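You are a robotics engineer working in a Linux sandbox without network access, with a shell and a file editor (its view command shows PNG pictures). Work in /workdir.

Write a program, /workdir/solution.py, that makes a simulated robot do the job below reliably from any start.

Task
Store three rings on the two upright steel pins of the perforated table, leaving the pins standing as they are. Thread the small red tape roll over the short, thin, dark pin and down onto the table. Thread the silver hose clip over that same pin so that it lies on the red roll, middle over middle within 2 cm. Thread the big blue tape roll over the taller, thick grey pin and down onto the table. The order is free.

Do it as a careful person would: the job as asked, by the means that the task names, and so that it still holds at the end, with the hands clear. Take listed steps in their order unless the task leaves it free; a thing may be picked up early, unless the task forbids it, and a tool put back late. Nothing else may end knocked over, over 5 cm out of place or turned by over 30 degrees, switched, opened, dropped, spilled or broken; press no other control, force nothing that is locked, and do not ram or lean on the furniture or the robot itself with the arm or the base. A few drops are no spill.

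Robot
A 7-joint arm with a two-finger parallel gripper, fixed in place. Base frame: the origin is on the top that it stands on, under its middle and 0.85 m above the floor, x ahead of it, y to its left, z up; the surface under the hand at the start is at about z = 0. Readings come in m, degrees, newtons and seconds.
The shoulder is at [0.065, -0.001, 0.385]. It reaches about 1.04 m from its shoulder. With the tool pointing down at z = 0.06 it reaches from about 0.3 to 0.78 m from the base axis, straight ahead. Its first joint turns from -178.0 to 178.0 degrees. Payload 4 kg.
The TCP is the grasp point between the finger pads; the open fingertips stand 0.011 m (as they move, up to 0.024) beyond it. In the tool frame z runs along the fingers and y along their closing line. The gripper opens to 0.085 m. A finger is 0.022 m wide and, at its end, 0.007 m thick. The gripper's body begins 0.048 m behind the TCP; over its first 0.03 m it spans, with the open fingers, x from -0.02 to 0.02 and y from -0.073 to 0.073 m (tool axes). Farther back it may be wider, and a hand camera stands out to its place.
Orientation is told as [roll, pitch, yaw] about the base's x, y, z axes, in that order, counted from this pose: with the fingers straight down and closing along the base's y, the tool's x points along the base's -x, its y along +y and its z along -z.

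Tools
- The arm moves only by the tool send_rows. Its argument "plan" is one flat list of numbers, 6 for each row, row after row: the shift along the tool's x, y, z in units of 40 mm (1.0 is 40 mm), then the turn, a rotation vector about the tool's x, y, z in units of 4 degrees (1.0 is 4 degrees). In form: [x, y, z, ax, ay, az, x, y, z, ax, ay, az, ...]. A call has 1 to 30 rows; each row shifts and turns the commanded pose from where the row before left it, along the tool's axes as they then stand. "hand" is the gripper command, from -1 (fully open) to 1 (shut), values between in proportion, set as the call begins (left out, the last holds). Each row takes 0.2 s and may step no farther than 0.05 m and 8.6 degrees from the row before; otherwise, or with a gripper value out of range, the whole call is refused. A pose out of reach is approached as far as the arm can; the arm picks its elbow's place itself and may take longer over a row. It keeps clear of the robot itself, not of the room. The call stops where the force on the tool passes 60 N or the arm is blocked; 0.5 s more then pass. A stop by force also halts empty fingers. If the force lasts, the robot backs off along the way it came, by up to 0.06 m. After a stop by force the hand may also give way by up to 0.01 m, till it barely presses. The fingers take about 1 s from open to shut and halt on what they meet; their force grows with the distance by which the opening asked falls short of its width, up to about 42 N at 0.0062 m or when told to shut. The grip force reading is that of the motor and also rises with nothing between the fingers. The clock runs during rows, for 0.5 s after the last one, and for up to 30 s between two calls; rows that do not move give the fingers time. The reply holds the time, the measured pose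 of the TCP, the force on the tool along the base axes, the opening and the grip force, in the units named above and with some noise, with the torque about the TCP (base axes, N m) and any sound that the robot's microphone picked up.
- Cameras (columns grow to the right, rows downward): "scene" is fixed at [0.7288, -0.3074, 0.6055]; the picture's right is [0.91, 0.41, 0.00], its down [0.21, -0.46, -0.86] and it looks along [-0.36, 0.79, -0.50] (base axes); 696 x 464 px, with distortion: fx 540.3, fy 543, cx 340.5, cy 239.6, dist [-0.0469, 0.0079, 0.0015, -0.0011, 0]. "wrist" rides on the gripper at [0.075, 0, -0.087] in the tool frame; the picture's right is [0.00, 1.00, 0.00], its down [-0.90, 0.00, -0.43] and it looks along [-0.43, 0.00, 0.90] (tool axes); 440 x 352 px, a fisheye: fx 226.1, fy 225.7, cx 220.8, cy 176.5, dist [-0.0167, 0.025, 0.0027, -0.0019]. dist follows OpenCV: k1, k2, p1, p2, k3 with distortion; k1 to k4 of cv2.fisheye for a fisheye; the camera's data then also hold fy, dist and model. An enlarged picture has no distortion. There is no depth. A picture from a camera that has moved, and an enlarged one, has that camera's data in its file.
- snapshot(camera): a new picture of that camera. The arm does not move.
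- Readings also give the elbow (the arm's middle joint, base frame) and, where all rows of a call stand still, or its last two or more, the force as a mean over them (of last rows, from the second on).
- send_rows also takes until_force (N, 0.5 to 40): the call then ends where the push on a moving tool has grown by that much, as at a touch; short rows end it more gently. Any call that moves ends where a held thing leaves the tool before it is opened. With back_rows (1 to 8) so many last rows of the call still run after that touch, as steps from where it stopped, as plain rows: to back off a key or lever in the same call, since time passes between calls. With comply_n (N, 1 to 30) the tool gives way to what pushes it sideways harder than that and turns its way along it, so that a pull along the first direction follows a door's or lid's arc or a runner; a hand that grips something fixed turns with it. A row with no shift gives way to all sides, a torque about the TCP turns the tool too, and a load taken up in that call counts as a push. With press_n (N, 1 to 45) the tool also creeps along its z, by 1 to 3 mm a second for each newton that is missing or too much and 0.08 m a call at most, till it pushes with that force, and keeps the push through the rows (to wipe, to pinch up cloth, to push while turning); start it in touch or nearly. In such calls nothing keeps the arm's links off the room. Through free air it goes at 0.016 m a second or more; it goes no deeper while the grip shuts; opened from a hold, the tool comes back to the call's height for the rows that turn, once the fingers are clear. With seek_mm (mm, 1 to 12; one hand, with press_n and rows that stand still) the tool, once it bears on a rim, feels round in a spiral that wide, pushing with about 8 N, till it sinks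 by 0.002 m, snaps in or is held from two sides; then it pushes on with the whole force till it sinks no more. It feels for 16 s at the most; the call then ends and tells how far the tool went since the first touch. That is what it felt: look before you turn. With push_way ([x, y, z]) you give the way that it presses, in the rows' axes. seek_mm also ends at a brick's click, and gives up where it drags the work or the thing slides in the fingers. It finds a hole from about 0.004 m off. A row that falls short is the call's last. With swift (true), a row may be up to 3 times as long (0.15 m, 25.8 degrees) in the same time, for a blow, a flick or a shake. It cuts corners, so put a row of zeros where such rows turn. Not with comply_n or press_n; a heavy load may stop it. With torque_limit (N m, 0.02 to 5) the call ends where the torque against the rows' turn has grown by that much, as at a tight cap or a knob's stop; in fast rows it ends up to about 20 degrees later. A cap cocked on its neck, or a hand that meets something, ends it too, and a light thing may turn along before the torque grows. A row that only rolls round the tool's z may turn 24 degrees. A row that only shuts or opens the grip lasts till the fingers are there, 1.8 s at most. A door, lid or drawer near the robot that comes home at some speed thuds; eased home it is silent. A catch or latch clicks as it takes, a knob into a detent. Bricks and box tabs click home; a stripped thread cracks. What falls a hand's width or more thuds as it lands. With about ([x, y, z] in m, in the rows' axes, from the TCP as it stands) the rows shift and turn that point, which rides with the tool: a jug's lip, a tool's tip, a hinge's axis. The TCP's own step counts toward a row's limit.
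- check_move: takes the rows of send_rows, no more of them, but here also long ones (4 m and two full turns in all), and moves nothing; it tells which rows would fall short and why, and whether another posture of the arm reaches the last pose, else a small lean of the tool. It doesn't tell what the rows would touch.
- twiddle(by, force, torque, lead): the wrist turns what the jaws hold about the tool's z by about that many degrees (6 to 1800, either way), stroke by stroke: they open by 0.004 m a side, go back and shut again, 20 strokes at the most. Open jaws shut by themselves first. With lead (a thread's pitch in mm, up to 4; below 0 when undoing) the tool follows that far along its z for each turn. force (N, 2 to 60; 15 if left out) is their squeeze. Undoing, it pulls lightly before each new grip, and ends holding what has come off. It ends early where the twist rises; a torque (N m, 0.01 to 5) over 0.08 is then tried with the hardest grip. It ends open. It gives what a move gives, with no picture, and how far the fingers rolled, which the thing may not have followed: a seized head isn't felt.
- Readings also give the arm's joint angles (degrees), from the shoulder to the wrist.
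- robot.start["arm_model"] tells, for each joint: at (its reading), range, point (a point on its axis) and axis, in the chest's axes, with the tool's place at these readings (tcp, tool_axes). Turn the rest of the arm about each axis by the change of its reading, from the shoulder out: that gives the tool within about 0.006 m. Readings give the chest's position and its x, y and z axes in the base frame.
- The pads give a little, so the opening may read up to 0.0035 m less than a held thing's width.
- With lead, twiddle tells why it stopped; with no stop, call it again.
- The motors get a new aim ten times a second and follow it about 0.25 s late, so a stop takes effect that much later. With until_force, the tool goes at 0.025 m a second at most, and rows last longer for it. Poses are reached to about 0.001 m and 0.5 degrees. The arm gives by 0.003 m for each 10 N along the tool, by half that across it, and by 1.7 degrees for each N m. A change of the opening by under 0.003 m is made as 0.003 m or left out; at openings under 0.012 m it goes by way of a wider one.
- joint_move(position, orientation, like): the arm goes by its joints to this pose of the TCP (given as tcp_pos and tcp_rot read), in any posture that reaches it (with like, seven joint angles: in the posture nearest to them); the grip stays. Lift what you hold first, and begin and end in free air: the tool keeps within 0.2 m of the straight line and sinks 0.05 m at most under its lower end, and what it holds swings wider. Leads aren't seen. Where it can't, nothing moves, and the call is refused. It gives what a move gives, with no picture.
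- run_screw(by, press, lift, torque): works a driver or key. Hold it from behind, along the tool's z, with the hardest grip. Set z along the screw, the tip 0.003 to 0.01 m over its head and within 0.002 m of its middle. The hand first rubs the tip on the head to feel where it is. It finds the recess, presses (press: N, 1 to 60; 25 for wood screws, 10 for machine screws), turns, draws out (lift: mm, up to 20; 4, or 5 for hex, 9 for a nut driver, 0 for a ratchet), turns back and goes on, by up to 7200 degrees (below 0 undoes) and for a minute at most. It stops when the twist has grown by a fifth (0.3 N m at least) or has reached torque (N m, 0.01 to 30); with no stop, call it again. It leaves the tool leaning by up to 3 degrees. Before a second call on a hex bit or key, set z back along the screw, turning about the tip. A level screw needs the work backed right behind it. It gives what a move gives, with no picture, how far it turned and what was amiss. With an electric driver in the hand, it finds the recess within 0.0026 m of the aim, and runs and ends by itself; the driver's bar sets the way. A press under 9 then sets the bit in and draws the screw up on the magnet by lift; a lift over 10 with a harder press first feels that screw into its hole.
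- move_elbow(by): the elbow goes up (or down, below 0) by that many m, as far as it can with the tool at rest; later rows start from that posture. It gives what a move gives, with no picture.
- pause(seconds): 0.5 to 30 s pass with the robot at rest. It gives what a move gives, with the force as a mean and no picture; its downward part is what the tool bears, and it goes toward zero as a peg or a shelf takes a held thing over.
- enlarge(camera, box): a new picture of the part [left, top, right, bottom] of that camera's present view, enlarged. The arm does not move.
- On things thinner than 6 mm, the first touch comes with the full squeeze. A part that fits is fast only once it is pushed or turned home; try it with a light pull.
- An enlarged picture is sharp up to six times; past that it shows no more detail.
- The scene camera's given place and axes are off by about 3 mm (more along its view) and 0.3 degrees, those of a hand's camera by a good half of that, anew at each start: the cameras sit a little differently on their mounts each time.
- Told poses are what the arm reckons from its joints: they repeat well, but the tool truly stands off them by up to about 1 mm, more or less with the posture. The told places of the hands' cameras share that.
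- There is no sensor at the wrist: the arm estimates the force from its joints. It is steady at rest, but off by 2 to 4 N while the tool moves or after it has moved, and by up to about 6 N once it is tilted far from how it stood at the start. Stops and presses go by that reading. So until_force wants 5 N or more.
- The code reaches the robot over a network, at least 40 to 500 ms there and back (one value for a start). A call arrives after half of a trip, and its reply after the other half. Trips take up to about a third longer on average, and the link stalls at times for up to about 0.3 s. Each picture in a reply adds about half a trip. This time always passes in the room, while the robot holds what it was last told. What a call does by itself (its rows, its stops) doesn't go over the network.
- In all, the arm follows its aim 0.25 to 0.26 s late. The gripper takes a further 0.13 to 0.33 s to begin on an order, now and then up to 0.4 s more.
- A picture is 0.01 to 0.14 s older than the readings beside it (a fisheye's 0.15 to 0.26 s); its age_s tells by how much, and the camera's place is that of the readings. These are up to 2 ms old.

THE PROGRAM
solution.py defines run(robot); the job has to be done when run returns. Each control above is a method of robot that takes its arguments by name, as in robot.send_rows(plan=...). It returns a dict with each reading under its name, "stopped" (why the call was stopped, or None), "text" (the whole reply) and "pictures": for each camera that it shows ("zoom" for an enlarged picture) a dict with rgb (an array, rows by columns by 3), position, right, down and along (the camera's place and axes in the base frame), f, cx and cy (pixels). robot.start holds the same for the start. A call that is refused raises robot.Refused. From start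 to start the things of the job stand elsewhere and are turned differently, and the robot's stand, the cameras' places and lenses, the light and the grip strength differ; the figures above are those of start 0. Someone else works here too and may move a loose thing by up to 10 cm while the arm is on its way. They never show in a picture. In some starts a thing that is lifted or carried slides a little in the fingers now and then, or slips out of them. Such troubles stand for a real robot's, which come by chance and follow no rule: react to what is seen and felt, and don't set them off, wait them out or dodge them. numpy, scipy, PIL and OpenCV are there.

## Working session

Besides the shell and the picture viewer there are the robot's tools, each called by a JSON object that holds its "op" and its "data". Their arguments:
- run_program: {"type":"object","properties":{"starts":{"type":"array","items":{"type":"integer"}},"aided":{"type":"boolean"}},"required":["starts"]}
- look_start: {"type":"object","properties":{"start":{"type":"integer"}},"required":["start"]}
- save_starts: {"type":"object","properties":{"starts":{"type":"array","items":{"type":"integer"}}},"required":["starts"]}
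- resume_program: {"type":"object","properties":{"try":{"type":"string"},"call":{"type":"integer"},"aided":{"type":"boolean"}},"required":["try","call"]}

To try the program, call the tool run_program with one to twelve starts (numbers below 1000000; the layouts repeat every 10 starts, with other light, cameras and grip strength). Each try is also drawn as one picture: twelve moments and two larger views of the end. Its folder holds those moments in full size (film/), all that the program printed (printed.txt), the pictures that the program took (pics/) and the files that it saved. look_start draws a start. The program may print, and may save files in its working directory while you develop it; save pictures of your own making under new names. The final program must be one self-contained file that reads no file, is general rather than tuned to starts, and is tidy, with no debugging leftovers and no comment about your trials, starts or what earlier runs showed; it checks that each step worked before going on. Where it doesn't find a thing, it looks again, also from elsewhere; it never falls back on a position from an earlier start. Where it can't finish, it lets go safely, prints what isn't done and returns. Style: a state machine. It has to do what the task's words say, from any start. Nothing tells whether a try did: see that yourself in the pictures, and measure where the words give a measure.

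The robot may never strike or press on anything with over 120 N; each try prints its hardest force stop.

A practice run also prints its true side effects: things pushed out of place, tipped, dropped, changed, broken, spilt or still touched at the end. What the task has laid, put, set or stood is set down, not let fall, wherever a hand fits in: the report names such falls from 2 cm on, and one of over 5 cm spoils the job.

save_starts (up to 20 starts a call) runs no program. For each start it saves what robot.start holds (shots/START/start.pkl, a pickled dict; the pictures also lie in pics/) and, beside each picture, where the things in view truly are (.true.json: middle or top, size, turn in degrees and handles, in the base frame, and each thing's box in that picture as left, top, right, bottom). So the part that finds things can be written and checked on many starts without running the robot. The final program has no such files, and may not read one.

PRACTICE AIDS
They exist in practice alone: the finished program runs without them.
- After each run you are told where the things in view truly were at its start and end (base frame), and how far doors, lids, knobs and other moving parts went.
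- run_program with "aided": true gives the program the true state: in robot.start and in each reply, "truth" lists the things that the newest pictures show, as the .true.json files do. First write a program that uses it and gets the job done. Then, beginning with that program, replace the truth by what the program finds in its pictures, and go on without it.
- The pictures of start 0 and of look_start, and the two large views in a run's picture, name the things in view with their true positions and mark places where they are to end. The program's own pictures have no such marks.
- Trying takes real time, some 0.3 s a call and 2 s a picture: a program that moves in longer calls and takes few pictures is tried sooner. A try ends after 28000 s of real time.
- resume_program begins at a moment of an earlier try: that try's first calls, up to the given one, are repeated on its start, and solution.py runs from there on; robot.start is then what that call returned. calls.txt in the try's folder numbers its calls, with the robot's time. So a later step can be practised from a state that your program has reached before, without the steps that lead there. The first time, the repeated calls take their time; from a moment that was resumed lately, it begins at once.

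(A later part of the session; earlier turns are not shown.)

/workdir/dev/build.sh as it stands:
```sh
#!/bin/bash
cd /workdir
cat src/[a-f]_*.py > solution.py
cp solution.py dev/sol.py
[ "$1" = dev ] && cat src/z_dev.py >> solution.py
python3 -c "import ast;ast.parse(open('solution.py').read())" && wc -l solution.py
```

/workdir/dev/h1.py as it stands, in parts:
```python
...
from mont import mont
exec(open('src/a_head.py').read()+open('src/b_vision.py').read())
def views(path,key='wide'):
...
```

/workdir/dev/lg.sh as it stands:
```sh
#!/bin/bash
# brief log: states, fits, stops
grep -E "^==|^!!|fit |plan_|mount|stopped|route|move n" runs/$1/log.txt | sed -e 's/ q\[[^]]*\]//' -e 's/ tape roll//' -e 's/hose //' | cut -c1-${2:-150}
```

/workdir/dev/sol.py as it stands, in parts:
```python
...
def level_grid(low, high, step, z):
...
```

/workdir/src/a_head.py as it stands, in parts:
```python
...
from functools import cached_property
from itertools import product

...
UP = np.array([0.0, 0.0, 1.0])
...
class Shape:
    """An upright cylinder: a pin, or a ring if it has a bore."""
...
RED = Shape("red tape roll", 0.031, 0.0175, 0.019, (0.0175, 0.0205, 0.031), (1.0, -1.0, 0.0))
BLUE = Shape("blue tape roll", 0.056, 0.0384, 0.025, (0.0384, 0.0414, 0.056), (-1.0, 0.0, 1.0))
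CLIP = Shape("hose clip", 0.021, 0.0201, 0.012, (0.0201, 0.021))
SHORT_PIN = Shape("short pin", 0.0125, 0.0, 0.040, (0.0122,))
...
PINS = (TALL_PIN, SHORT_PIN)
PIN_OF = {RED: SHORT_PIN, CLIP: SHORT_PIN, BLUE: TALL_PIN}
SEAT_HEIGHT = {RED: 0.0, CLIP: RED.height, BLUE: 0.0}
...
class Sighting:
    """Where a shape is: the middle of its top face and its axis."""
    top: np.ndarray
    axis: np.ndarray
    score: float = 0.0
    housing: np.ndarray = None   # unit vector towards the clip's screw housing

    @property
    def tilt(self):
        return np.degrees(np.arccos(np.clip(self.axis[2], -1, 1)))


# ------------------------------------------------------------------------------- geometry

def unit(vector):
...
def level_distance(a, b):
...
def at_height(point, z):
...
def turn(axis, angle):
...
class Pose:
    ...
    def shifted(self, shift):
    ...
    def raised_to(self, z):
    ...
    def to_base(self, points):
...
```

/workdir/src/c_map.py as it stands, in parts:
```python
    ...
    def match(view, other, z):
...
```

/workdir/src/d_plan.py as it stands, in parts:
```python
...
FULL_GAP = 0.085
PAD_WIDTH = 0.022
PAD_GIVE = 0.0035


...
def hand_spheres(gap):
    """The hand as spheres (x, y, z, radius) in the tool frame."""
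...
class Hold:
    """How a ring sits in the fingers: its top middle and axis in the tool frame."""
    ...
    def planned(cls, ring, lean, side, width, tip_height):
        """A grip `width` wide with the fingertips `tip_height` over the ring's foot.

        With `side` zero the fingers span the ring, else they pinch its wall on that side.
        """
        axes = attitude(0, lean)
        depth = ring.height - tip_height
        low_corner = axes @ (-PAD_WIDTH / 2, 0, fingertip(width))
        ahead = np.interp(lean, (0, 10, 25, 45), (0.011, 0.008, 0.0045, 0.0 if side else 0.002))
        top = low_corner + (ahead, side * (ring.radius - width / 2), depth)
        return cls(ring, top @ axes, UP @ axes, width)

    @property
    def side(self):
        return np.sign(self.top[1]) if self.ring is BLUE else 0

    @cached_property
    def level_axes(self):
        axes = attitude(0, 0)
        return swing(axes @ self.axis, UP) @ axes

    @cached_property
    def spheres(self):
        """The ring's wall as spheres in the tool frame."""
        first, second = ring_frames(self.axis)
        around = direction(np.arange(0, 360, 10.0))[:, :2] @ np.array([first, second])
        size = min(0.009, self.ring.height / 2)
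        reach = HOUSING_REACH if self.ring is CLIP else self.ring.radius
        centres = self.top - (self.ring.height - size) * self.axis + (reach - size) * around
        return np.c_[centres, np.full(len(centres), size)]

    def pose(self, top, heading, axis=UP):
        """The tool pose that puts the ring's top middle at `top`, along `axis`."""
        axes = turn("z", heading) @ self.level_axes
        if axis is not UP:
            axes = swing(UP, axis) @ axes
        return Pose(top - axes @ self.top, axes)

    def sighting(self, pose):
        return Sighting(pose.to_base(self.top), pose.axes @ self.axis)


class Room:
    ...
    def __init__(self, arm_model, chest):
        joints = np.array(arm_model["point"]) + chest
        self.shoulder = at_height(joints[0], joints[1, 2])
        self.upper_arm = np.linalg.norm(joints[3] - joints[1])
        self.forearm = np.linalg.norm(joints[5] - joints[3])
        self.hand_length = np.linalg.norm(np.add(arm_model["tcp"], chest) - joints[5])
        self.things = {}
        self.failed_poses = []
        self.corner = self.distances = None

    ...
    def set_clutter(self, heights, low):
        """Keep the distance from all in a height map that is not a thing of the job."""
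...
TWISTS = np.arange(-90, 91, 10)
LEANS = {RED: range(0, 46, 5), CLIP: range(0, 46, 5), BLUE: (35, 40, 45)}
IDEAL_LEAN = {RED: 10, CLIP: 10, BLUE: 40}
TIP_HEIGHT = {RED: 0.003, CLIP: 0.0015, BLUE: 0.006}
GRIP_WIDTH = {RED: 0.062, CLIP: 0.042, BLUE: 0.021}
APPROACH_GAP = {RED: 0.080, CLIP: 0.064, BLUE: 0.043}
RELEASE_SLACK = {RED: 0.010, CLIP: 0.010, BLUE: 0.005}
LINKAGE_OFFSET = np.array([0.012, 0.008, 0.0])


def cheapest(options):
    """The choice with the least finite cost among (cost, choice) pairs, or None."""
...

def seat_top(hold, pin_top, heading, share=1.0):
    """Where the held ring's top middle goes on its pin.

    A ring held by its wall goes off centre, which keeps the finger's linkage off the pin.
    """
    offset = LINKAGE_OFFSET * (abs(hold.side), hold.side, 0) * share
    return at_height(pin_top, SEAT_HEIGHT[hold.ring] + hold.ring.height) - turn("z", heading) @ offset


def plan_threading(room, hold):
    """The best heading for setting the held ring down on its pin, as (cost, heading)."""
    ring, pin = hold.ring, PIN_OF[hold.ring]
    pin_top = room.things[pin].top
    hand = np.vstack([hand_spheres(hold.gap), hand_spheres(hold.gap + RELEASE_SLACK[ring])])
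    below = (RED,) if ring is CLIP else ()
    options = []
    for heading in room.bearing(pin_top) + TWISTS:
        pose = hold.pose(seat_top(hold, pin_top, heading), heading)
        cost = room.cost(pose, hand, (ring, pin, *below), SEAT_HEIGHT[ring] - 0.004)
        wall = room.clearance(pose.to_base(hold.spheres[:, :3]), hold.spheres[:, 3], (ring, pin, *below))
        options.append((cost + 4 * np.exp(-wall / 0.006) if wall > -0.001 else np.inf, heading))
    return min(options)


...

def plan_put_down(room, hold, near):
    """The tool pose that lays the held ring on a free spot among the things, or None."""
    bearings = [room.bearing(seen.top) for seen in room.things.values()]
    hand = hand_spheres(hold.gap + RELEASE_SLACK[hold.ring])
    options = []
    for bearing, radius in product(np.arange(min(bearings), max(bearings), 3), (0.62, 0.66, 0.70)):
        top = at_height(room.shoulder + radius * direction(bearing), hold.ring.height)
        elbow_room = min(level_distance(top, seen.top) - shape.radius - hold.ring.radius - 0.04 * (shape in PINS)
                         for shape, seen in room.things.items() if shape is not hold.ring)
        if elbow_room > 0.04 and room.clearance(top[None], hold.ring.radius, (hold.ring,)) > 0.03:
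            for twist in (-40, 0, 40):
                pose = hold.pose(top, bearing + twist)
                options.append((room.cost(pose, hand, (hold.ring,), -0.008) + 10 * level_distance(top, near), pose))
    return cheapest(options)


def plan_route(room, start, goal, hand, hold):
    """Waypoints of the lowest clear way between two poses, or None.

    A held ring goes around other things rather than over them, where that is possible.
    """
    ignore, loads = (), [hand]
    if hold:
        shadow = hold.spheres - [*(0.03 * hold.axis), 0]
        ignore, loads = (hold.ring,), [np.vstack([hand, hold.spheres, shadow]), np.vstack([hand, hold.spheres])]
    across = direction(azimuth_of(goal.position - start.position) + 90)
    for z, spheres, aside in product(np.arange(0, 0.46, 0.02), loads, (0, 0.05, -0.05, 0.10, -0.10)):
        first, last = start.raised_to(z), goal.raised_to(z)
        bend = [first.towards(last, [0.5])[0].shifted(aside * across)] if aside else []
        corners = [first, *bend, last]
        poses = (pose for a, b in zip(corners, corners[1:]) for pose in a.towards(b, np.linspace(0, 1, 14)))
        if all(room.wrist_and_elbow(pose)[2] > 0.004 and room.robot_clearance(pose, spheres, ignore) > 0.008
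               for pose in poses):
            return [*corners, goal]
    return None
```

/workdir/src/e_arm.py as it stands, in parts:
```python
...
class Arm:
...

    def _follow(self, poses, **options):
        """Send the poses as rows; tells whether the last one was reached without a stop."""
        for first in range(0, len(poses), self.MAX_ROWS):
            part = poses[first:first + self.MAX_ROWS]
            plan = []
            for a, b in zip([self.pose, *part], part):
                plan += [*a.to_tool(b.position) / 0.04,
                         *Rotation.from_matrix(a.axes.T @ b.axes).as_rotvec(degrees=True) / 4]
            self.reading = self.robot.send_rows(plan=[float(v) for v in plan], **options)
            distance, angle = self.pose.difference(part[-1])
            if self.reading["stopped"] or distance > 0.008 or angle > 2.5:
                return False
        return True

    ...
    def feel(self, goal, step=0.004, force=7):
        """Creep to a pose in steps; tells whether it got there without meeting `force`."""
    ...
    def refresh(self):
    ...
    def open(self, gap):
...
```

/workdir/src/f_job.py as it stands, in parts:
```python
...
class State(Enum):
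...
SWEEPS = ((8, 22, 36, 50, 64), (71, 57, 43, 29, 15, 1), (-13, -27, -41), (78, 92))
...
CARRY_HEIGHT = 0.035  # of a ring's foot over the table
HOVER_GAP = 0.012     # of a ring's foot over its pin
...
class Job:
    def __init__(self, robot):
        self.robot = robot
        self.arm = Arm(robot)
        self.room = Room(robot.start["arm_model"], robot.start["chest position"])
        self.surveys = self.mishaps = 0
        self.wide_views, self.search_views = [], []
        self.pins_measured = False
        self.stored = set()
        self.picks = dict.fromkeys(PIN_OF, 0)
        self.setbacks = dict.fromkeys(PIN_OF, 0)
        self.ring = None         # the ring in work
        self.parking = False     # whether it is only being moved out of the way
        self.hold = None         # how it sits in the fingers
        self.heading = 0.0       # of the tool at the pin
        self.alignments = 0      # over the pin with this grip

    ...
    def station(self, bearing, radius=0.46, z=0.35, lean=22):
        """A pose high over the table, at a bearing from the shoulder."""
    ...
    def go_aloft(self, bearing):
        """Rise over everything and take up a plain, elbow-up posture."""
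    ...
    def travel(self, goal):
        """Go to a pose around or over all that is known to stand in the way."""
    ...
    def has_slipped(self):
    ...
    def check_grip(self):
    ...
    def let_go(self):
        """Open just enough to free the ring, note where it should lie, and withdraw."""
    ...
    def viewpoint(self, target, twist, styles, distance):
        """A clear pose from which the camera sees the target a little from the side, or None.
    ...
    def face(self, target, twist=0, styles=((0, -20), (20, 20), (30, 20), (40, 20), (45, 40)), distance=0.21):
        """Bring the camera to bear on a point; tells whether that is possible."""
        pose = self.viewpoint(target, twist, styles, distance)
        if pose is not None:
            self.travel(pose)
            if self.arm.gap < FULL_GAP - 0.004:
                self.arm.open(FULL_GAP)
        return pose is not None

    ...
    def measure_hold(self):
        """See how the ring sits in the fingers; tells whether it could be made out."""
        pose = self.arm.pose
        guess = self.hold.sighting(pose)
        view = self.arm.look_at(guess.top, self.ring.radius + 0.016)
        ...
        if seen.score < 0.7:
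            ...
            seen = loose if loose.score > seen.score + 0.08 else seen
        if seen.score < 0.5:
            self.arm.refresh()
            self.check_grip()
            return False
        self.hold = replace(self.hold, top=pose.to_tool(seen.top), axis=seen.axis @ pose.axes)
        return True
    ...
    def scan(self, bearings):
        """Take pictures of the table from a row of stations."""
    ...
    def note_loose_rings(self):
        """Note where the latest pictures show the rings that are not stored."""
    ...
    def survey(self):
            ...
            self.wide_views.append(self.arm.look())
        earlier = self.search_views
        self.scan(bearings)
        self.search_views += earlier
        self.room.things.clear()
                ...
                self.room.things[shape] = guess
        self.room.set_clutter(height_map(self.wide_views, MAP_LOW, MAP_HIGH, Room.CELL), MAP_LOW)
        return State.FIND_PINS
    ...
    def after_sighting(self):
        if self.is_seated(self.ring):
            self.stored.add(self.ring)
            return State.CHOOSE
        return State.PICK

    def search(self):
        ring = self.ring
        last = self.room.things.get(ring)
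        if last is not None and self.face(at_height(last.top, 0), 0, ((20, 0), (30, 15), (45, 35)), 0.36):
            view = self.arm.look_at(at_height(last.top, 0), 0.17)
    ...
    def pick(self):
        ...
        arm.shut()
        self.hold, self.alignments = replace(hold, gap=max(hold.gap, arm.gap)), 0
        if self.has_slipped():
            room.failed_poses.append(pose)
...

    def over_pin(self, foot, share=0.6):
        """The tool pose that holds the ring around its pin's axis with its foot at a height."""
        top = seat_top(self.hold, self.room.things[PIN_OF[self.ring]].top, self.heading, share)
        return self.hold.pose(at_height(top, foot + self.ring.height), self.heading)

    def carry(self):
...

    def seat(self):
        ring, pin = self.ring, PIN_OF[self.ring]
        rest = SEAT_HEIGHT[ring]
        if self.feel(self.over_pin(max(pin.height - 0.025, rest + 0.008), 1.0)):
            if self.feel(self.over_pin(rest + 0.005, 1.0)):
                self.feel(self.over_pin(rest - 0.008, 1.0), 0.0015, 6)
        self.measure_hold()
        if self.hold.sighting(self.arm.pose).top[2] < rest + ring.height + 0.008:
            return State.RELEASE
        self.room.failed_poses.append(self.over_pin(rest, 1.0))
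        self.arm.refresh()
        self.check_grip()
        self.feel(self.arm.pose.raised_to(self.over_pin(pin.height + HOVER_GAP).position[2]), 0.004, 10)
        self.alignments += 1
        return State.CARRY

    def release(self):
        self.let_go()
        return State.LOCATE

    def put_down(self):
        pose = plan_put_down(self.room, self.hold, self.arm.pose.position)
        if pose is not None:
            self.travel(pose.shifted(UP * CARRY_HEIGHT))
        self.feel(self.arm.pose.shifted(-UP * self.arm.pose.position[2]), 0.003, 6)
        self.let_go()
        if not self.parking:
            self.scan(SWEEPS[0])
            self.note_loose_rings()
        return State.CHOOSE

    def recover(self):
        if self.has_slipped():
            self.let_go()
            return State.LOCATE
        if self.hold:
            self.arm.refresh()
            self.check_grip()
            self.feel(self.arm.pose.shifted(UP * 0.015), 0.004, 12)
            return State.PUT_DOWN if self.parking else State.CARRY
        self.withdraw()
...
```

```bash
cd /workdir; python3 - <<'EOF'
p='src/a_head.py'; s=open(p).read()
s=s.replace('CLIP = Shape("hose clip", 0.021, 0.0201, 0.012, (0.0201, 0.021))','CLIP = Shape("hose clip", 0.0209, 0.0203, 0.010, (0.0203, 0.0209))')
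s=s.replace("from itertools import product","from itertools import combinations_with_replacement, product")
open(p,'w').write(s)

p='src/d_plan.py'; s=open(p).read()
s=s.replace('''    @property
    def side(self):
        return np.sign(self.top[1]) if self.ring is BLUE else 0

''','')
s=s.replace('''    def pose(self, top, heading, axis=UP):''','''    @cached_property
    def pin_room(self):
        """The widest margin that the pin can have in the bore, and its offset from the middle there.

        The offset is for heading zero. It keeps a finger that reaches into the bore off the pin.
        """
        ring, pin = self.ring, PIN_OF[self.ring]
        hand = np.vstack([hand_spheres(self.gap), hand_spheres(self.gap + RELEASE_SLACK[ring])])
        centres = self.pose(UP * (SEAT_HEIGHT[ring] + ring.height), 0).to_base(hand[:, :3])
        low = centres[:, 2] - hand[:, 3] < pin.height + 0.002
        offsets = level_grid((-0.018, -0.018), (0.0185, 0.0185), 0.001, 0).reshape(-1, 3)
        to_hand = (level_distance(offsets[:, None], centres[low]) - hand[low, 3]).min(1, initial=1)
        margins = np.minimum(to_hand, ring.bore - np.linalg.norm(offsets, axis=1)) - pin.radius
        return margins.max(), offsets[margins.argmax()]

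    def pose_on_pin(self, pin_top, foot, heading):
        """The tool pose that holds the ring level around a pin's axis, with its foot at a height."""
        middle = pin_top - turn("z", heading) @ self.pin_room[1]
        return self.pose(at_height(middle, foot + self.ring.height), heading)

    def pose(self, top, heading, axis=UP):''')
a=s.index('def seat_top('); b=s.index('def plan_threading')
s=s[:a]+s[b:]
s=s.replace("LINKAGE_OFFSET = np.array([0.012, 0.008, 0.0])\n","")
s=s.replace("RELEASE_SLACK = {RED: 0.010, CLIP: 0.010, BLUE: 0.005}\n","")
s=s.replace("PAD_GIVE = 0.0035\n","RELEASE_SLACK = {RED: 0.010, CLIP: 0.010, BLUE: 0.005}   # how much the fingers open to let go\n")
s=s.replace("BLUE: (35, 40, 45)}","BLUE: (40, 45, 50)}").replace("BLUE: 40}","BLUE: 45}")
s=s.replace("BLUE: 0.006}","BLUE: 0.007}")
s=s.replace("""        ahead = np.interp(lean, (0, 10, 25, 45), (0.011, 0.008, 0.0045, 0.0 if side else 0.002))
""","""        ahead = -0.002 if side else np.interp(lean, (0, 10, 25, 45), (0.011, 0.008, 0.0045, 0.002))
""")
s=s.replace("""    options = []
    for heading in room.bearing(pin_top) + TWISTS:
        pose = hold.pose(seat_top(hold, pin_top, heading), heading)
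        cost = room.cost(pose, hand, (ring, pin, *below), SEAT_HEIGHT[ring] - 0.004)
""","""    margin = hold.pin_room[0]
    tightness = 10 * np.exp(-margin / 0.003) if margin > 0.001 else np.inf
    options = []
    for heading in room.bearing(pin_top) + TWISTS:
        pose = hold.pose_on_pin(pin_top, SEAT_HEIGHT[ring], heading)
        cost = tightness + room.cost(pose, hand, (ring, pin, *below), SEAT_HEIGHT[ring] - 0.005)
""")
a=s.index('def plan_put_down('); b=s.index('def plan_route')
s=s[:a]+'''def plan_put_down(room, hold, near):
    """The tool pose that lays the held ring on a free spot, or None.

    The spots lie between the places where rings have been seen on the bare table.
    """
    hand = hand_spheres(hold.gap + RELEASE_SLACK[hold.ring])
    options = []
    for a, b in combinations_with_replacement(room.berths[:6], 2):
        for spot in np.linspace(a, b, int(level_distance(a, b) / 0.03) + 1):
            top = at_height(spot, hold.ring.height)
            space = min(level_distance(top, seen.top) - shape.radius - hold.ring.radius - 0.045 * (shape in PINS)
                        for shape, seen in room.things.items() if shape is not hold.ring)
            for twist in (-40, 0, 40) if space > 0.02 else ():
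                pose = hold.pose(top, room.bearing(top) + twist)
                cost = room.cost(pose, hand, (hold.ring,), -0.008) + 5 * np.exp(-space / 0.03)
                options.append((cost + 5 * level_distance(top, near), pose))
    return cheapest(options)


'''+s[b:]
s=s.replace("        self.failed_poses = []\n","        self.berths = []         # where rings have lain on the bare table\n        self.failed_poses = []   # to be avoided from now on\n")
open(p,'w').write(s)

p='src/f_job.py'; s=open(p).read()
s=s.replace('''    def over_pin(self, foot, share=0.6):
        """The tool pose that holds the ring around its pin's axis with its foot at a height."""
        top = seat_top(self.hold, self.room.things[PIN_OF[self.ring]].top, self.heading, share)
        return self.hold.pose(at_height(top, foot + self.ring.height), self.heading)
''','''    def over_pin(self, foot):
        return self.hold.pose_on_pin(self.room.things[PIN_OF[self.ring]].top, foot, self.heading)
''')
a=s.index('    def seat(self):'); b=s.index('    def recover')
s=s[:a]+'''    def seat(self):
        ring, rest = self.ring, SEAT_HEIGHT[self.ring]
        if self.feel(self.over_pin(rest + 0.005)):
            self.feel(self.over_pin(rest - 0.012), 0.0015, 6)
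        if self.foot_height() > rest + 0.004:
            self.measure_hold()
        if self.foot_height() < rest + 0.007:
            return State.RELEASE
        self.room.failed_poses.append(self.over_pin(rest))
        self.arm.refresh()
        self.check_grip()
        hover = self.over_pin(PIN_OF[ring].height + HOVER_GAP)
        self.feel(self.arm.pose.raised_to(hover.position[2]), 0.004, 10)
        self.alignments += 1
        return State.CARRY

    def foot_height(self):
        return self.hold.sighting(self.arm.pose).top[2] - self.ring.height

    def release(self):
        self.let_go()
        return State.LOCATE

    def set_down(self, pose):
        self.travel(pose.shifted(UP * CARRY_HEIGHT))
        self.feel(pose.shifted(-UP * 0.015), 0.003, 6)
        self.let_go()

    def put_down(self):
        self.set_down(plan_put_down(self.room, self.hold, self.arm.pose.position) or self.origin)
        if not self.parking:
            self.scan(SWEEPS[0])
            self.note_loose_rings()
        return State.CHOOSE

'''+s[b:]
s=s.replace('''            if self.hold:
                if not self.has_slipped():
                    self.arm.feel(self.arm.pose.shifted(-UP * self.arm.pose.position[2]), 0.003, 6)
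                self.let_go()
''','''            if self.hold and not self.has_slipped():
                self.set_down(self.origin)
        with suppress(Stuck, self.robot.Refused):
            if self.hold:
                self.arm.feel(self.arm.pose.shifted(-UP * self.arm.pose.position[2]), 0.003, 6)
                self.let_go()
''')
s=s.replace("        self.hold, self.alignments = replace(hold, gap=max(hold.gap, arm.gap)), 0\n","        self.hold = replace(hold, gap=max(hold.gap, arm.gap))\n        self.origin, self.alignments = pose, 0\n")
s=s.replace("        self.heading = 0.0 ","        self.origin = None       # the pose at which it was gripped\n        self.heading = 0.0 ")
s=s.replace('''        self.room.set_clutter(''','''        self.room.berths = [self.room.things[ring].top for ring in (RED, BLUE) if ring in self.room.things]
        self.room.set_clutter(''')
s=s.replace('''            self.stored.add(self.ring)
            return State.CHOOSE
        return State.PICK
''','''            self.stored.add(self.ring)
            return State.CHOOSE
        seen = self.room.things[self.ring]
        if seen.top[2] < self.ring.height + 0.002 and all(
                level_distance(seen.top, berth) > 0.04 for berth in self.room.berths):
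            self.room.berths.append(seen.top)
        return State.PICK
''')
s=s.replace('''        pose = self.viewpoint(target, twist, styles, distance)
        if pose is not None:
''','''        pose = self.viewpoint(target, twist, styles, distance)
        if pose is not None:
            if self.arm.is_twisted:
                self.go_aloft(self.room.bearing(target))
''')
s=s.replace('''        if seen.score < 0.5:
            self.arm.refresh()
            self.check_grip()
            return False
''','''        if seen.score < 0.5 or np.linalg.norm(seen.top - guess.top) > 0.008:
            self.arm.refresh()
            self.check_grip()
        if seen.score < 0.5:
            return False
''')
s=s.replace('''        earlier = self.search_views
        self.scan(bearings)
''','''        earlier = self.search_views
        self.scan(bearings)
''')
s=s.replace('''        self.search_views = []
        for bearing in bearings:
''','''        self.search_views = []
        if self.arm.is_twisted:
            self.go_aloft(bearings[0])
        if self.arm.gap < FULL_GAP - 0.004:
            self.travel(self.station(bearings[0]))
            self.arm.open(FULL_GAP)
        for bearing in bearings:
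''')
open(p,'w').write(s)

p='src/e_arm.py'; s=open(p).read()
s=s.replace('''    def _follow(''','''    @property
    def is_twisted(self):
        """Whether the upper arm or the forearm has rolled far from the plain posture."""
        joints = self.reading["joint angles"]
        return abs(joints[2]) > 65 or abs(joints[4]) > 85

    def _follow(''')
open(p,'w').write(s)
EOF
dev/build.sh dev; cat > dev/t3.py <<'EOF'
exec(open('dev/sol.py').read())
for lean in (40,45,50):
  for side in (1,-1):
    h=Hold.planned(BLUE,lean,side,0.021,.007); print(lean,side,h.pin_room)
print(Hold.planned(RED,10,0,0.062,.003).pin_room,Hold.planned(CLIP,30,0,0.042,.002).pin_room)
EOF
python3 dev/t3.py
```

```text
1315 solution.py
40 1 (np.float64(0.002368266517763923), array([0.013, 0.009, 0.   ]))
40 -1 (np.float64(0.002368266517763909), array([ 0.013, -0.009,  0.   ]))
45 1 (np.float64(0.004147496013340954), array([0.011, 0.009, 0.   ]))
45 -1 (np.float64(0.0041474960133409365), array([ 0.011, -0.009,  0.   ]))
50 1 (np.float64(0.005672077938642106), array([0.009, 0.009, 0.   ]))
50 -1 (np.float64(0.00567207793864213), array([ 0.009, -0.009,  0.   ]))
(np.float64(0.004999999999999977), array([1.73472348e-17, 1.73472348e-17, 0.00000000e+00])) (np.float64(0.007799999999999974), array([1.73472348e-17, 1.73472348e-17, 0.00000000e+00]))
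```

{"op": "run_program", "data": {"starts": [11,20,22], "aided": true}}

```text
start 11: the program ran to its end; ended at 324 s after 179 calls; force stops 0; side effects: none; picture: runs/009_start11/film.png
truly, at the start (base frame, m): insulating tape middle [0.594, 0.356, 0.01], turned -49.0 degrees; short stop pin middle [0.5, 0.4, 0.005], turned 90.0 degrees; hose clip middle [0.48, 0.566, 0.006], turned 169.0 degrees; masking tape middle [0.609, 0.61, 0.013], turned 144.0 degrees; long stop pin middle [0.35, 0.55, 0.023], turned 90.0 degrees; grey metal block middle [0.315, 0.166, 0.144], turned 90.0 degrees; touch sensor switch middle [0.196, 0.614, 0.072], slid to 0.0 (shut 0.0, open 0.012); worn copper nozzle middle [0.091, 0.543, 0.04], turned -59.0 degrees; laser cladding head middle [0.214, 0.617, 0.042], turned -59.0 degrees; flange nut middle [0.05, 0.25, 0.052], turned 90.0 degrees; strap clamp middle [0.041, 0.248, 0.014], turned 102.0 degrees
truly, at the end (base frame, m): insulating tape middle [0.5, 0.401, 0.01], turned -33.0 degrees; short stop pin middle [0.5, 0.4, 0.005], turned 90.0 degrees; hose clip middle [0.505, 0.403, 0.025], turned 125.0 degrees; masking tape middle [0.349, 0.538, 0.013], turned -179.0 degrees; long stop pin middle [0.35, 0.55, 0.023], turned 90.0 degrees; fibre dust cap middle [0.309, 0.676, 0.04], turned -59.0 degrees; touch sensor switch middle [0.196, 0.614, 0.072], slid to 0.0 (shut 0.0, open 0.012); laser cladding head middle [0.214, 0.617, 0.042], turned -59.0 degrees; worn copper nozzle middle [0.091, 0.543, 0.04], turned -59.0 degrees; grey metal block middle [0.315, 0.166, 0.144], turned 90.0 degrees; steel base plate middle [0.284, 0.169, 0.01], turned 90.0 degrees; flange nut middle [0.05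, 0.25, 0.052], turned 90.0 degrees
truly, parts that move: touch sensor switch slides from 0 (shut) to 12 (open) mm: 0 at the start, 0 to 0 on the way, 0 at the end
All three rings are stored on their pins.

start 20: the program ran to its end; ended at 245 s after 129 calls; force stops 0; side effects: none; picture: runs/009_start20/film.png
truly, at the start (base frame, m): insulating tape middle [0.542, 0.24, 0.01], turned -17.0 degrees; short stop pin middle [0.5, 0.4, 0.005], turned 90.0 degrees; hose clip middle [0.616, 0.572, 0.006], turned -178.0 degrees; masking tape middle [0.635, 0.465, 0.013], turned -79.0 degrees; long stop pin middle [0.35, 0.55, 0.023], turned 90.0 degrees; grey metal block middle [0.316, 0.166, 0.144], turned 90.0 degrees; touch sensor switch middle [0.196, 0.614, 0.072], slid to 0.0 (shut 0.0, open 0.012); steel base plate middle [0.284, 0.169, 0.01], turned 90.0 degrees; laser cladding head middle [0.214, 0.617, 0.042], turned -59.0 degrees; worn copper nozzle middle [0.091, 0.543, 0.04], turned -59.0 degrees; flange nut middle [0.05, 0.25, 0.052], turned 90.0 degrees; fibre dust cap middle [0.309, 0.676, 0.04], turned -59.0 degrees; strap clamp middle [0.041, 0.248, 0.014], turned 102.0 degrees
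truly, at the end (base frame, m): insulating tape middle [0.501, 0.401, 0.01], turned -2.0 degrees; short stop pin middle [0.5, 0.4, 0.005], turned 90.0 degrees; hose clip middle [0.504, 0.401, 0.025], turned 99.0 degrees; masking tape middle [0.35, 0.537, 0.013], turned -83.0 degrees; long stop pin middle [0.35, 0.55, 0.023], turned 90.0 degrees; fibre dust cap middle [0.309, 0.676, 0.04], turned -59.0 degrees; touch sensor switch middle [0.196, 0.614, 0.072], slid to 0.0 (shut 0.0, open 0.012); laser cladding head middle [0.214, 0.617, 0.042], turned -59.0 degrees; worn copper nozzle middle [0.091, 0.543, 0.04], turned -59.0 degrees; grey metal block middle [0.316, 0.166, 0.144], turned 90.0 degrees; steel base plate middle [0.284, 0.169, 0.01], turned 90.0 degrees
truly, parts that move: touch sensor switch slides from 0 (shut) to 12 (open) mm: 0 at the start, 0 to 0 on the way, 0 at the end
All three rings are stored on their pins.

start 22: the program ran to its end; ended at 258 s after 130 calls; force stops 0; side effects: none; picture: runs/009_start22/film.png
truly, at the start (base frame, m): insulating tape middle [0.588, 0.427, 0.01], turned -147.0 degrees; short stop pin middle [0.5, 0.4, 0.005], turned 90.0 degrees; hose clip middle [0.442, 0.601, 0.006], turned 180.0 degrees; masking tape middle [0.672, 0.287, 0.013], turned -15.0 degrees; long stop pin middle [0.35, 0.55, 0.023], turned 90.0 degrees; worn copper nozzle middle [0.091, 0.543, 0.04], turned -59.0 degrees; flange nut middle [0.05, 0.25, 0.052], turned 90.0 degrees; strap clamp middle [0.041, 0.248, 0.014], turned 102.0 degrees; laser cladding head middle [0.214, 0.617, 0.042], turned -59.0 degrees
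truly, at the end (base frame, m): insulating tape middle [0.501, 0.4, 0.01], turned -61.0 degrees; short stop pin middle [0.5, 0.4, 0.005], turned 90.0 degrees; hose clip middle [0.504, 0.405, 0.025], turned 134.0 degrees; masking tape middle [0.35, 0.537, 0.013], turned -7.0 degrees; long stop pin middle [0.35, 0.55, 0.023], turned 90.0 degrees; fibre dust cap middle [0.309, 0.676, 0.04], turned -59.0 degrees; touch sensor switch middle [0.196, 0.614, 0.072], slid to 0.0 (shut 0.0, open 0.012); laser cladding head middle [0.214, 0.617, 0.042], turned -59.0 degrees; worn copper nozzle middle [0.091, 0.543, 0.04], turned -59.0 degrees; grey metal block middle [0.315, 0.166, 0.144], turned 90.0 degrees; steel base plate middle [0.284, 0.169, 0.01], turned 90.0 degrees; flange nut middle [0.05, 0.25, 0.052], turned 90.0 degrees
truly, parts that move: touch sensor switch slides from 0 (shut) to 12 (open) mm: 0 at the start, 0 to 0 on the way, 0 at the end
All three rings are stored on their pins.
```

```bash
cd /workdir; cat > dev/st.py <<'EOF'
import sys,re
# compact trace: state sequence, exceptions, touches, worst errors
for run in sys.argv[1:]:
    L=open(f'/workdir/runs/{run}/log.txt').read().split('\n')
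    out=[]; ring=''; emin=9; last=None; st=''
    for l in L:
        m=re.match(r'== (\w+) (\w*)',l)
        if m:
            st=m[1]; r={'hose':'clip'}.get(m[2],m[2])
            if r!=ring and st not in('SURVEY','FIND_PINS'): out.append('|'+r+':'); ring=r
            if st not in('CHOOSE',): out.append(st[:3].lower() if st not in('REVIEW','RELEASE','RECOVER','SEARCH','FINISH','PUT_DOWN') else {'REVIEW':'review','RELEASE':'rel','RECOVER':'RECOVER','SEARCH':'SEARCH','FINISH':'end','PUT_DOWN':'PUTDOWN'}[st])
        elif l.startswith('!!'): out.append('!'+('slip' if 'left' in l or 'not in the f' in l else l[3:50]))
        elif 'stopped' in l and 'force' in l:
            z=re.search(r'\((-?[\d.]+),(-?[\d.]+),(-?[\d.]+)\)',l); out.append(f'^{float(z[3]):.0f}')
        e=re.search(r' e(\d\.\d\d)',l)
        if e: emin=min(emin,float(e[1]))
        if ' join ' in l and st!='SURVEY': out.append('J')
        if ' move ' in l: out.append('E')
    print(run,' '.join(out),f'emin{emin}')
EOF
python3 dev/st.py 009_start11 009_start20 009_start22; dev/lg.sh 009_start11 170 | sed -n '/LOCATE clip/,$p' | head -70
```

```text
009_start11 sur fin |red: loc pic loc SEARCH pic car car thr sea ^26 rel loc |clip: loc pic ^53 !slip RECOVER loc pic ^51 !slip RECOVER loc pic ^45 !slip RECOVER loc pic ^57 !slip RECOVER loc pic car thr sea ^44 rel loc |blue: loc pic E car E thr sea ^35 rel loc review end emin0.37
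009_start20 sur fin |red: loc pic car thr sea ^28 rel loc |clip: loc pic car E car car car E thr sea ^48 rel loc |blue: loc pic car thr sea ^33 rel loc review end emin0.45
009_start22 sur fin |red: loc pic loc SEARCH pic car E thr sea ^25 rel loc |clip: loc pic car thr sea ^44 rel loc |blue: loc pic E car thr sea ^33 rel loc review end emin0.48
== LOCATE clip t140.0 
  fit clip -> [(479.3,562.1,10.0) tilt0 s0.92] TRUE (479.3,562.4,12.0) tilt0 yaw169.0 0.3s
== PICK clip t143.2 
  plan_grip  -> (Hold((-0.8,0.0,14.7) ax[0.09, 0.0, -1.0] gap42.0) <(479.4,561.7,24.7) h93 l5>) 0.2s
  fit clip -> [(479.4,562.0,10.0) tilt0 s0.80] TRUE (479.3,562.4,12.0) tilt0 yaw169.0 0.3s
  fit clip -> [(479.4,561.5,8.7) tilt0 s0.81] TRUE (479.3,562.4,12.0) tilt0 yaw169.0 0.8s
  fit clip -> [(479.4,561.6,9.0) tilt0 s0.81] TRUE (479.3,562.4,12.0) tilt0 yaw169.0 0.4s
    #87 t158.0 send n8 {'until_force': 12} (479.8,562.0,53.3) [0.1, 5.3, -86.9] F[-0.9, -1.0, 2.5] gap28.1/1.2 e0.50 stopped in row 7: the held thing left the tool;  
!! Stuck the ring is not in the fingers
== RECOVER clip t158.0 Hold((-0.8,0.0,14.7) ax[0.09, 0.0, -1.0] gap42.0)
== LOCATE clip t161.3 
  fit clip -> [(478.5,554.9,10.0) tilt0 s0.92] TRUE (478.1,555.4,12.0) tilt0 yaw166.0 0.2s
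== PICK clip t166.4 
  plan_grip  -> (Hold((-0.8,0.0,14.7) ax[0.09, 0.0, -1.0] gap42.0) <(478.4,554.4,24.7) h83 l5>) 0.2s
  fit clip -> [(478.2,555.5,10.0) tilt0 s0.84] TRUE (478.1,555.4,12.0) tilt0 yaw166.0 0.2s
    #99 t178.5 send n8 {'until_force': 12} (478.3,554.9,51.4) [0.0, 5.1, -96.8] F[0.1, -0.3, 2.2] gap6.8/1.1 e0.51 stopped in row 6: the held thing left the tool;  
!! Stuck the ring is not in the fingers
== RECOVER clip t178.5 Hold((-0.8,0.0,14.7) ax[0.09, 0.0, -1.0] gap42.0)
== LOCATE clip t181.6 
  fit clip -> [(474.9,551.9,10.0) tilt0 s0.92] TRUE (474.7,552.5,12.0) tilt0 yaw159.0 0.3s
== PICK clip t185.8 
  plan_grip  -> (Hold((-0.8,0.0,14.7) ax[0.09, 0.0, -1.0] gap42.0) <(474.8,551.4,24.7) h83 l5>) 0.2s
  fit clip -> [(474.8,551.9,10.0) tilt0 s0.83] TRUE (474.7,552.5,12.0) tilt0 yaw159.0 0.3s
    #111 t198.4 send n8 {'until_force': 12} (475.4,551.7,45.2) [0.3, 5.4, -96.9] F[-1.1, -0.9, 1.1] gap30.1/0.0 e0.52 stopped in row 5: the held thing left the tool;  
!! Stuck the ring is not in the fingers
== RECOVER clip t198.4 Hold((-0.8,0.0,14.7) ax[0.09, 0.0, -1.0] gap42.0)
== LOCATE clip t201.7 
  fit clip -> [(475.0,549.9,10.0) tilt0 s0.91] TRUE (475.4,550.6,12.0) tilt0 yaw155.0 0.3s
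== PICK clip t206.1 
  plan_grip  -> (Hold((-0.8,0.0,14.7) ax[0.09, 0.0, -1.0] gap42.0) <(474.9,549.4,24.7) h73 l5>) 0.2s
  fit clip -> [(474.6,549.7,10.0) tilt0 s0.87] TRUE (475.4,550.6,12.0) tilt0 yaw155.0 0.2s
    #123 t218.0 send n8 {'until_force': 12} (474.9,549.8,56.9) [0.0, 4.8, -106.9] F[-0.4, -0.1, 0.2] gap2.3/1.6 e0.52 stopped in row 8: the held thing left the tool;  
!! Stuck the ring is not in the fingers
== RECOVER clip t218.0 Hold((-0.8,0.0,14.7) ax[0.09, 0.0, -1.0] gap42.0)
== LOCATE clip t221.0 
  fit clip -> [(468.4,539.8,10.0) tilt0 s0.91] TRUE (468.9,539.9,12.0) tilt0 yaw146.0 0.2s
== PICK clip t225.1 
  plan_grip  -> (Hold((-0.8,0.0,14.7) ax[0.09, 0.0, -1.0] gap42.0) <(468.2,539.3,24.7) h63 l5>) 0.1s
  fit clip -> [(467.7,539.3,10.0) tilt0 s0.93] TRUE (468.9,539.9,12.0) tilt0 yaw146.0 0.3s
  fit clip -> [(467.9,539.4,46.0) tilt1 s0.87] TRUE (468.9,539.9,49.0) tilt1 yaw146.0 0.3s
== CARRY clip t237.0 Hold((-0.3,0.1,14.4) ax[0.07, 0.0, -1.0] gap42.0)
  fit clip -> [(500.3,401.4,60.8) tilt3 s0.81] TRUE (502.0,401.8,64.0) tilt1 yaw126.0 0.3s
== THREAD clip t240.5 Hold((-0.9,-0.6,15.8) ax[0.11, 0.01, -0.99] gap42.0)
== SEAT clip t243.9 Hold((-0.9,-0.6,15.8) ax[0.11, 0.01, -0.99] gap42.0)
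    #142 t247.5 send n12 {'until_force': 6} (501.0,400.9,43.6) [1.0, 6.5, -137.7] F[0.0, -1.6, 2.6] gap41.6/40.9 e0.60 stopped in row 9: the force on the tool changed  
== RELEASE clip t247.5 Hold((-0.9,-0.6,15.8) ax[0.11, 0.01, -0.99] gap42.0)
== LOCATE clip t251.4 
  fit clip -> [(501.3,400.6,29.0) tilt0 s0.93] TRUE (502.0,400.9,31.0) tilt0 yaw125.0 0.3s
== CHOOSE clip t254.6 
== LOCATE blue t254.6 
  fit blue -> [(609.4,611.0,25.0) tilt0 s0.94] TRUE (609.0,610.0,25.5) tilt0 yaw144.0 0.3s
== PICK blue t257.7 
  plan_grip  -> (Hold((1.5,-45.5,11.2) ax[0.77, 0.0, -0.64] gap21.0) <(606.4,564.6,31.0) h8 l50>) 0.3s
    #152 t267.7 move n0  (606.7,563.7,76.1) [0.4, 50.0, -171.5] F[-3.3, -2.2, 2.9] gap42.8/0.1 e0.50  
  fit blue -> [(608.1,611.0,25.0) tilt0 s0.68] TRUE (609.0,610.0,25.5) tilt0 yaw144.0 0.3s
  fit blue -> [(607.9,611.1,25.0) tilt1 s0.69] TRUE (609.0,610.0,25.5) tilt0 yaw144.0 0.7s
  fit blue -> [(607.9,611.1,25.0) tilt1 s0.69] TRUE (609.0,610.0,25.5) tilt0 yaw144.0 0.9s
  fit blue -> [(606.2,610.1,59.9) tilt0 s0.71] TRUE (606.0,609.0,59.5) tilt0 yaw147.0 0.3s
== CARRY blue t277.0 Hold((-0.1,-45.4,10.1) ax[0.76, -0.0, -0.65] gap21.0)
  route (<(605.2,564.0,100.0) h8 l50> <(516.9,435.0,109.2) h25 l50> <(374.0,498.5,118.4) h42 l50> <(374.0,498.5,118.4) h42 l50>) 0.5s
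    #162 t290.6 move n0  (374.0,498.1,119.2) [-1.3, 49.5, -138.7] F[-1.0, -2.4, -0.7] gap18.4/41.8 e0.63  
  fit blue -> [(350.0,537.7,111.2) tilt3 s0.69] TRUE (349.0,537.0,110.5) tilt0 yaw-180.0 0.3s
  fit blue -> [(350.0,537.7,111.2) tilt3 s0.69] TRUE (349.0,537.0,110.5) tilt0 yaw-180.0 1.0s
== THREAD blue t290.6 Hold((-0.8,-45.3,12.4) ax[0.8, -0.03, -0.6] gap21.0)
== SEAT blue t295.2 Hold((-0.8,-45.3,12.4) ax[0.8, -0.03, -0.6] gap21.0)
    #167 t300.8 send n12 {'until_force': 6} (375.0,498.4,34.9) [-2.4, 52.8, -138.8] F[-1.8, -1.8, 0.3] gap18.4/41.7 e0.53 stopped in row 6: the force on the tool changed 
== RELEASE blue t300.8 Hold((-0.8,-45.3,12.4) ax[0.8, -0.03, -0.6] gap21.0)
== LOCATE blue t306.1 
  fit blue -> [(349.7,538.0,25.0) tilt0 s0.91] TRUE (349.0,538.0,25.5) tilt0 yaw-179.0 0.4s
== CHOOSE blue t312.1 
```

```bash
cd /workdir; grep -E "'hand': 1.0" runs/009_*/log.txt runs/008*/log.txt | sed -e 's/runs.//' -e 's/.log.txt//' -e 's/send n1 {.hand.: 1.0}//' | cut -c1-150; dev/lg.sh 009_start20 170 | sed -n '/LOCATE clip/,/CHOOSE clip/p'; grep -E " e0.3| e0.4[0-3]" runs/009_start11/log.txt | cut -c1-170; python3 dev/ov.py clip 009_start20
```

```text
009_start11:    #63 t116.1  (661.2,284.3,22.6) [-0.3, 4.8, -154.8] F[0.5, -1.9, 2.0] gap59.9/41.2 q[23, 70, -5, 59, 6, 46, -3] e0.53  
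009_start11:    #86 t156.2  (479.0,561.9,24.9) [0.1, 5.2, -86.9] F[-1.3, -0.3, 3.1] gap40.9/40.2 q[46, 77, -17, 44, 15, 57, 35] e0.48  
009_start11:    #98 t176.8  (478.1,555.4,25.6) [-0.1, 5.1, -96.8] F[1.4, 0.3, 5.6] gap41.6/42.2 q[47, 75, -14, 47, 14, 54, 26] e0.49  
009_start11:    #110 t196.9  (475.4,551.5,25.2) [0.2, 5.3, -96.9] F[-0.5, -1.2, 4.1] gap40.9/41.5 q[47, 74, -14, 50, 14, 53, 25] e0.50  
009_start11:    #122 t216.1  (474.9,548.9,25.0) [0.0, 4.7, -106.9] F[-0.7, -1.3, 1.7] gap41.6/42.2 q[48, 74, -11, 50, 12, 52, 16] e0.50  
009_start11:    #134 t234.7  (467.9,538.7,25.1) [0.3, 5.0, -117.0] F[1.1, 0.0, 1.8] gap41.6/40.8 q[49, 71, -9, 56, 10, 48, 5] e0.52  
009_start11:    #156 t274.9  (605.6,563.8,31.8) [0.0, 50.0, -171.7] F[-2.7, -0.8, 5.2] gap20.0/42.3 q[68, 79, 19, 62, 66, 26, -118] e0.46  
009_start20:    #53 t99.5  (541.9,241.0,21.6) [0.1, 0.0, -153.6] F[0.7, 0.1, 0.1] gap60.1/20.7 q[23, 61, -7, 86, 11, 34, -8] e0.59  
009_start20:    #75 t134.2  (614.6,564.1,27.2) [-0.4, 24.9, -104.6] F[-1.0, -1.5, 2.1] gap39.9/20.7 q[31, 82, -31, 41, 21, 41, 31] e0.45  
009_start20:    #107 t199.6  (662.8,428.1,31.3) [0.0, 49.7, -131.2] F[-0.9, -1.5, 3.6] gap20.4/20.6 q[30, 71, 1, 88, 31, -30, -16] e0.52  
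009_start22:    #63 t119.8  (672.3,475.0,24.3) [0.2, 20.0, -142.3] F[-1.5, -0.4, 2.7] gap60.5/41.8 q[36, 76, -7, 48, 10, 37, -6] e0.49  
009_start22:    #85 t164.1  (441.8,596.5,25.4) [0.3, 5.0, -92.2] F[-0.8, -0.9, 1.7] gap42.0/40.6 q[60, 76, 14, 43, -18, 58, 40] e0.48  
009_start22:    #107 t206.7  (691.0,244.9,32.1) [-0.4, 50.0, -145.3] F[-1.0, 1.5, 2.0] gap19.9/41.9 q[7, 69, -9, 100, 21, -37, 5] e0.54  
008_start11:    #63 t112.7  (625.1,314.0,22.7) [-0.1, 5.0, -151.2] F[-0.3, -2.0, 2.8] gap59.9/40.7 q[26, 68, -6, 65, 7, 42, -5] e0.54  
008_start11:    #86 t150.0  (478.6,562.8,24.5) [0.1, 4.9, -86.6] F[-0.1, -0.7, 1.7] gap40.3/40.5 q[46, 77, -17, 43, 16, 57, 35] e0.48  
008_start11:    #110 t192.1  (606.7,564.9,32.7) [-0.3, 40.3, -172.2] F[-0.6, -3.0, 5.2] gap19.3/42.0 q[72, 80, 37, 57, -3, 24, -61] e0.45  
008_start11:    #124 t217.5  (618.9,558.2,32.7) [-0.1, 39.7, -172.9] F[-1.9, -2.1, 2.7] gap20.3/42.1 q[69, 80, 36, 56, -2, 25, -61] e0.45  
== LOCATE clip t120.2 
  fit clip -> [(616.3,567.7,10.0) tilt0 s0.92] TRUE (616.1,568.3,12.0) tilt0 yaw-178.0 0.2s
== PICK clip t124.4 
  plan_grip  -> (Hold((-3.3,0.0,16.6) ax[0.42, 0.0, -0.91] gap42.0) <(615.3,563.8,26.4) h76 l25>) 0.3s
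  fit clip -> [(615.5,567.4,10.0) tilt0 s0.83] TRUE (616.1,568.3,12.0) tilt0 yaw-178.0 0.2s
  fit clip -> [(614.9,567.2,44.0) tilt1 s0.79] TRUE (615.2,568.3,47.0) tilt1 yaw-177.0 0.3s
== CARRY clip t136.4 Hold((-4.1,-0.2,17.5) ax[0.4, -0.02, -0.92] gap42.0)
    #79 t143.1 move n0  (500.7,397.2,79.8) [-1.1, 23.7, -78.0] F[0.0, 0.2, 0.7] gap39.9/20.9 e0.61  
  fit clip -> [(499.7,400.5,52.4) tilt12 s0.85] TRUE (499.9,400.8,64.0) tilt3 yaw-150.0 0.2s
== CARRY clip t144.5 Hold((-7.8,0.2,26.4) ax[0.55, 0.11, -0.83] gap42.0)
  fit clip -> [(499.7,400.9,59.4) tilt13 s0.84] TRUE (499.5,400.9,74.0) tilt10 yaw108.0 0.2s
== CARRY clip t153.3 Hold((-9.3,-1.0,28.0) ax[0.48, -0.09, -0.87] gap42.0)
  fit clip -> [(500.7,400.3,62.8) tilt9 s0.84] TRUE (501.3,401.5,76.0) tilt5 yaw-159.0 0.3s
== CARRY clip t159.4 Hold((-9.1,-0.1,26.7) ax[0.41, 0.04, -0.91] gap42.0)
    #89 t169.4 move n0  (497.1,402.2,90.7) [2.6, 24.4, 173.0] F[2.6, -0.2, 0.9] gap39.9/20.6 e0.62  
  fit clip -> [(499.9,400.7,63.0) tilt3 s0.78] TRUE (501.4,401.4,75.0) tilt4 yaw100.0 0.3s
== THREAD clip t169.4 Hold((-8.8,-0.1,26.5) ax[0.4, 0.08, -0.91] gap42.0)
== SEAT clip t172.6 Hold((-8.8,-0.1,26.5) ax[0.4, 0.08, -0.91] gap42.0)
    #94 t176.8 send n12 {'until_force': 6} (496.9,402.9,48.4) [5.3, 23.5, 173.6] F[1.7, 1.4, 1.7] gap39.9/20.4 e0.58 stopped in row 12: the force on the tool changed 
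== RELEASE clip t176.8 Hold((-8.8,-0.1,26.5) ax[0.4, 0.08, -0.91] gap42.0)
== LOCATE clip t180.2 
  fit clip -> [(499.2,400.2,29.0) tilt0 s0.96] TRUE (500.3,400.4,31.0) tilt0 yaw99.0 0.2s
== CHOOSE clip t185.4 
    #160 t283.2 send n12  (516.7,435.2,109.0) [0.5, 50.3, -154.5] F[-1.8, -1.2, 3.4] gap20.0/41.8 q[99, 91, 78, 114, 40, -46, -117] e0.37  
    #161 t286.2 send n12  (374.4,498.4,119.2) [-0.6, 49.6, -138.1] F[0.8, -3.8, 2.0] gap18.4/41.9 q[114, 90, 79, 123, 37, -55, -110] e0.38  
```

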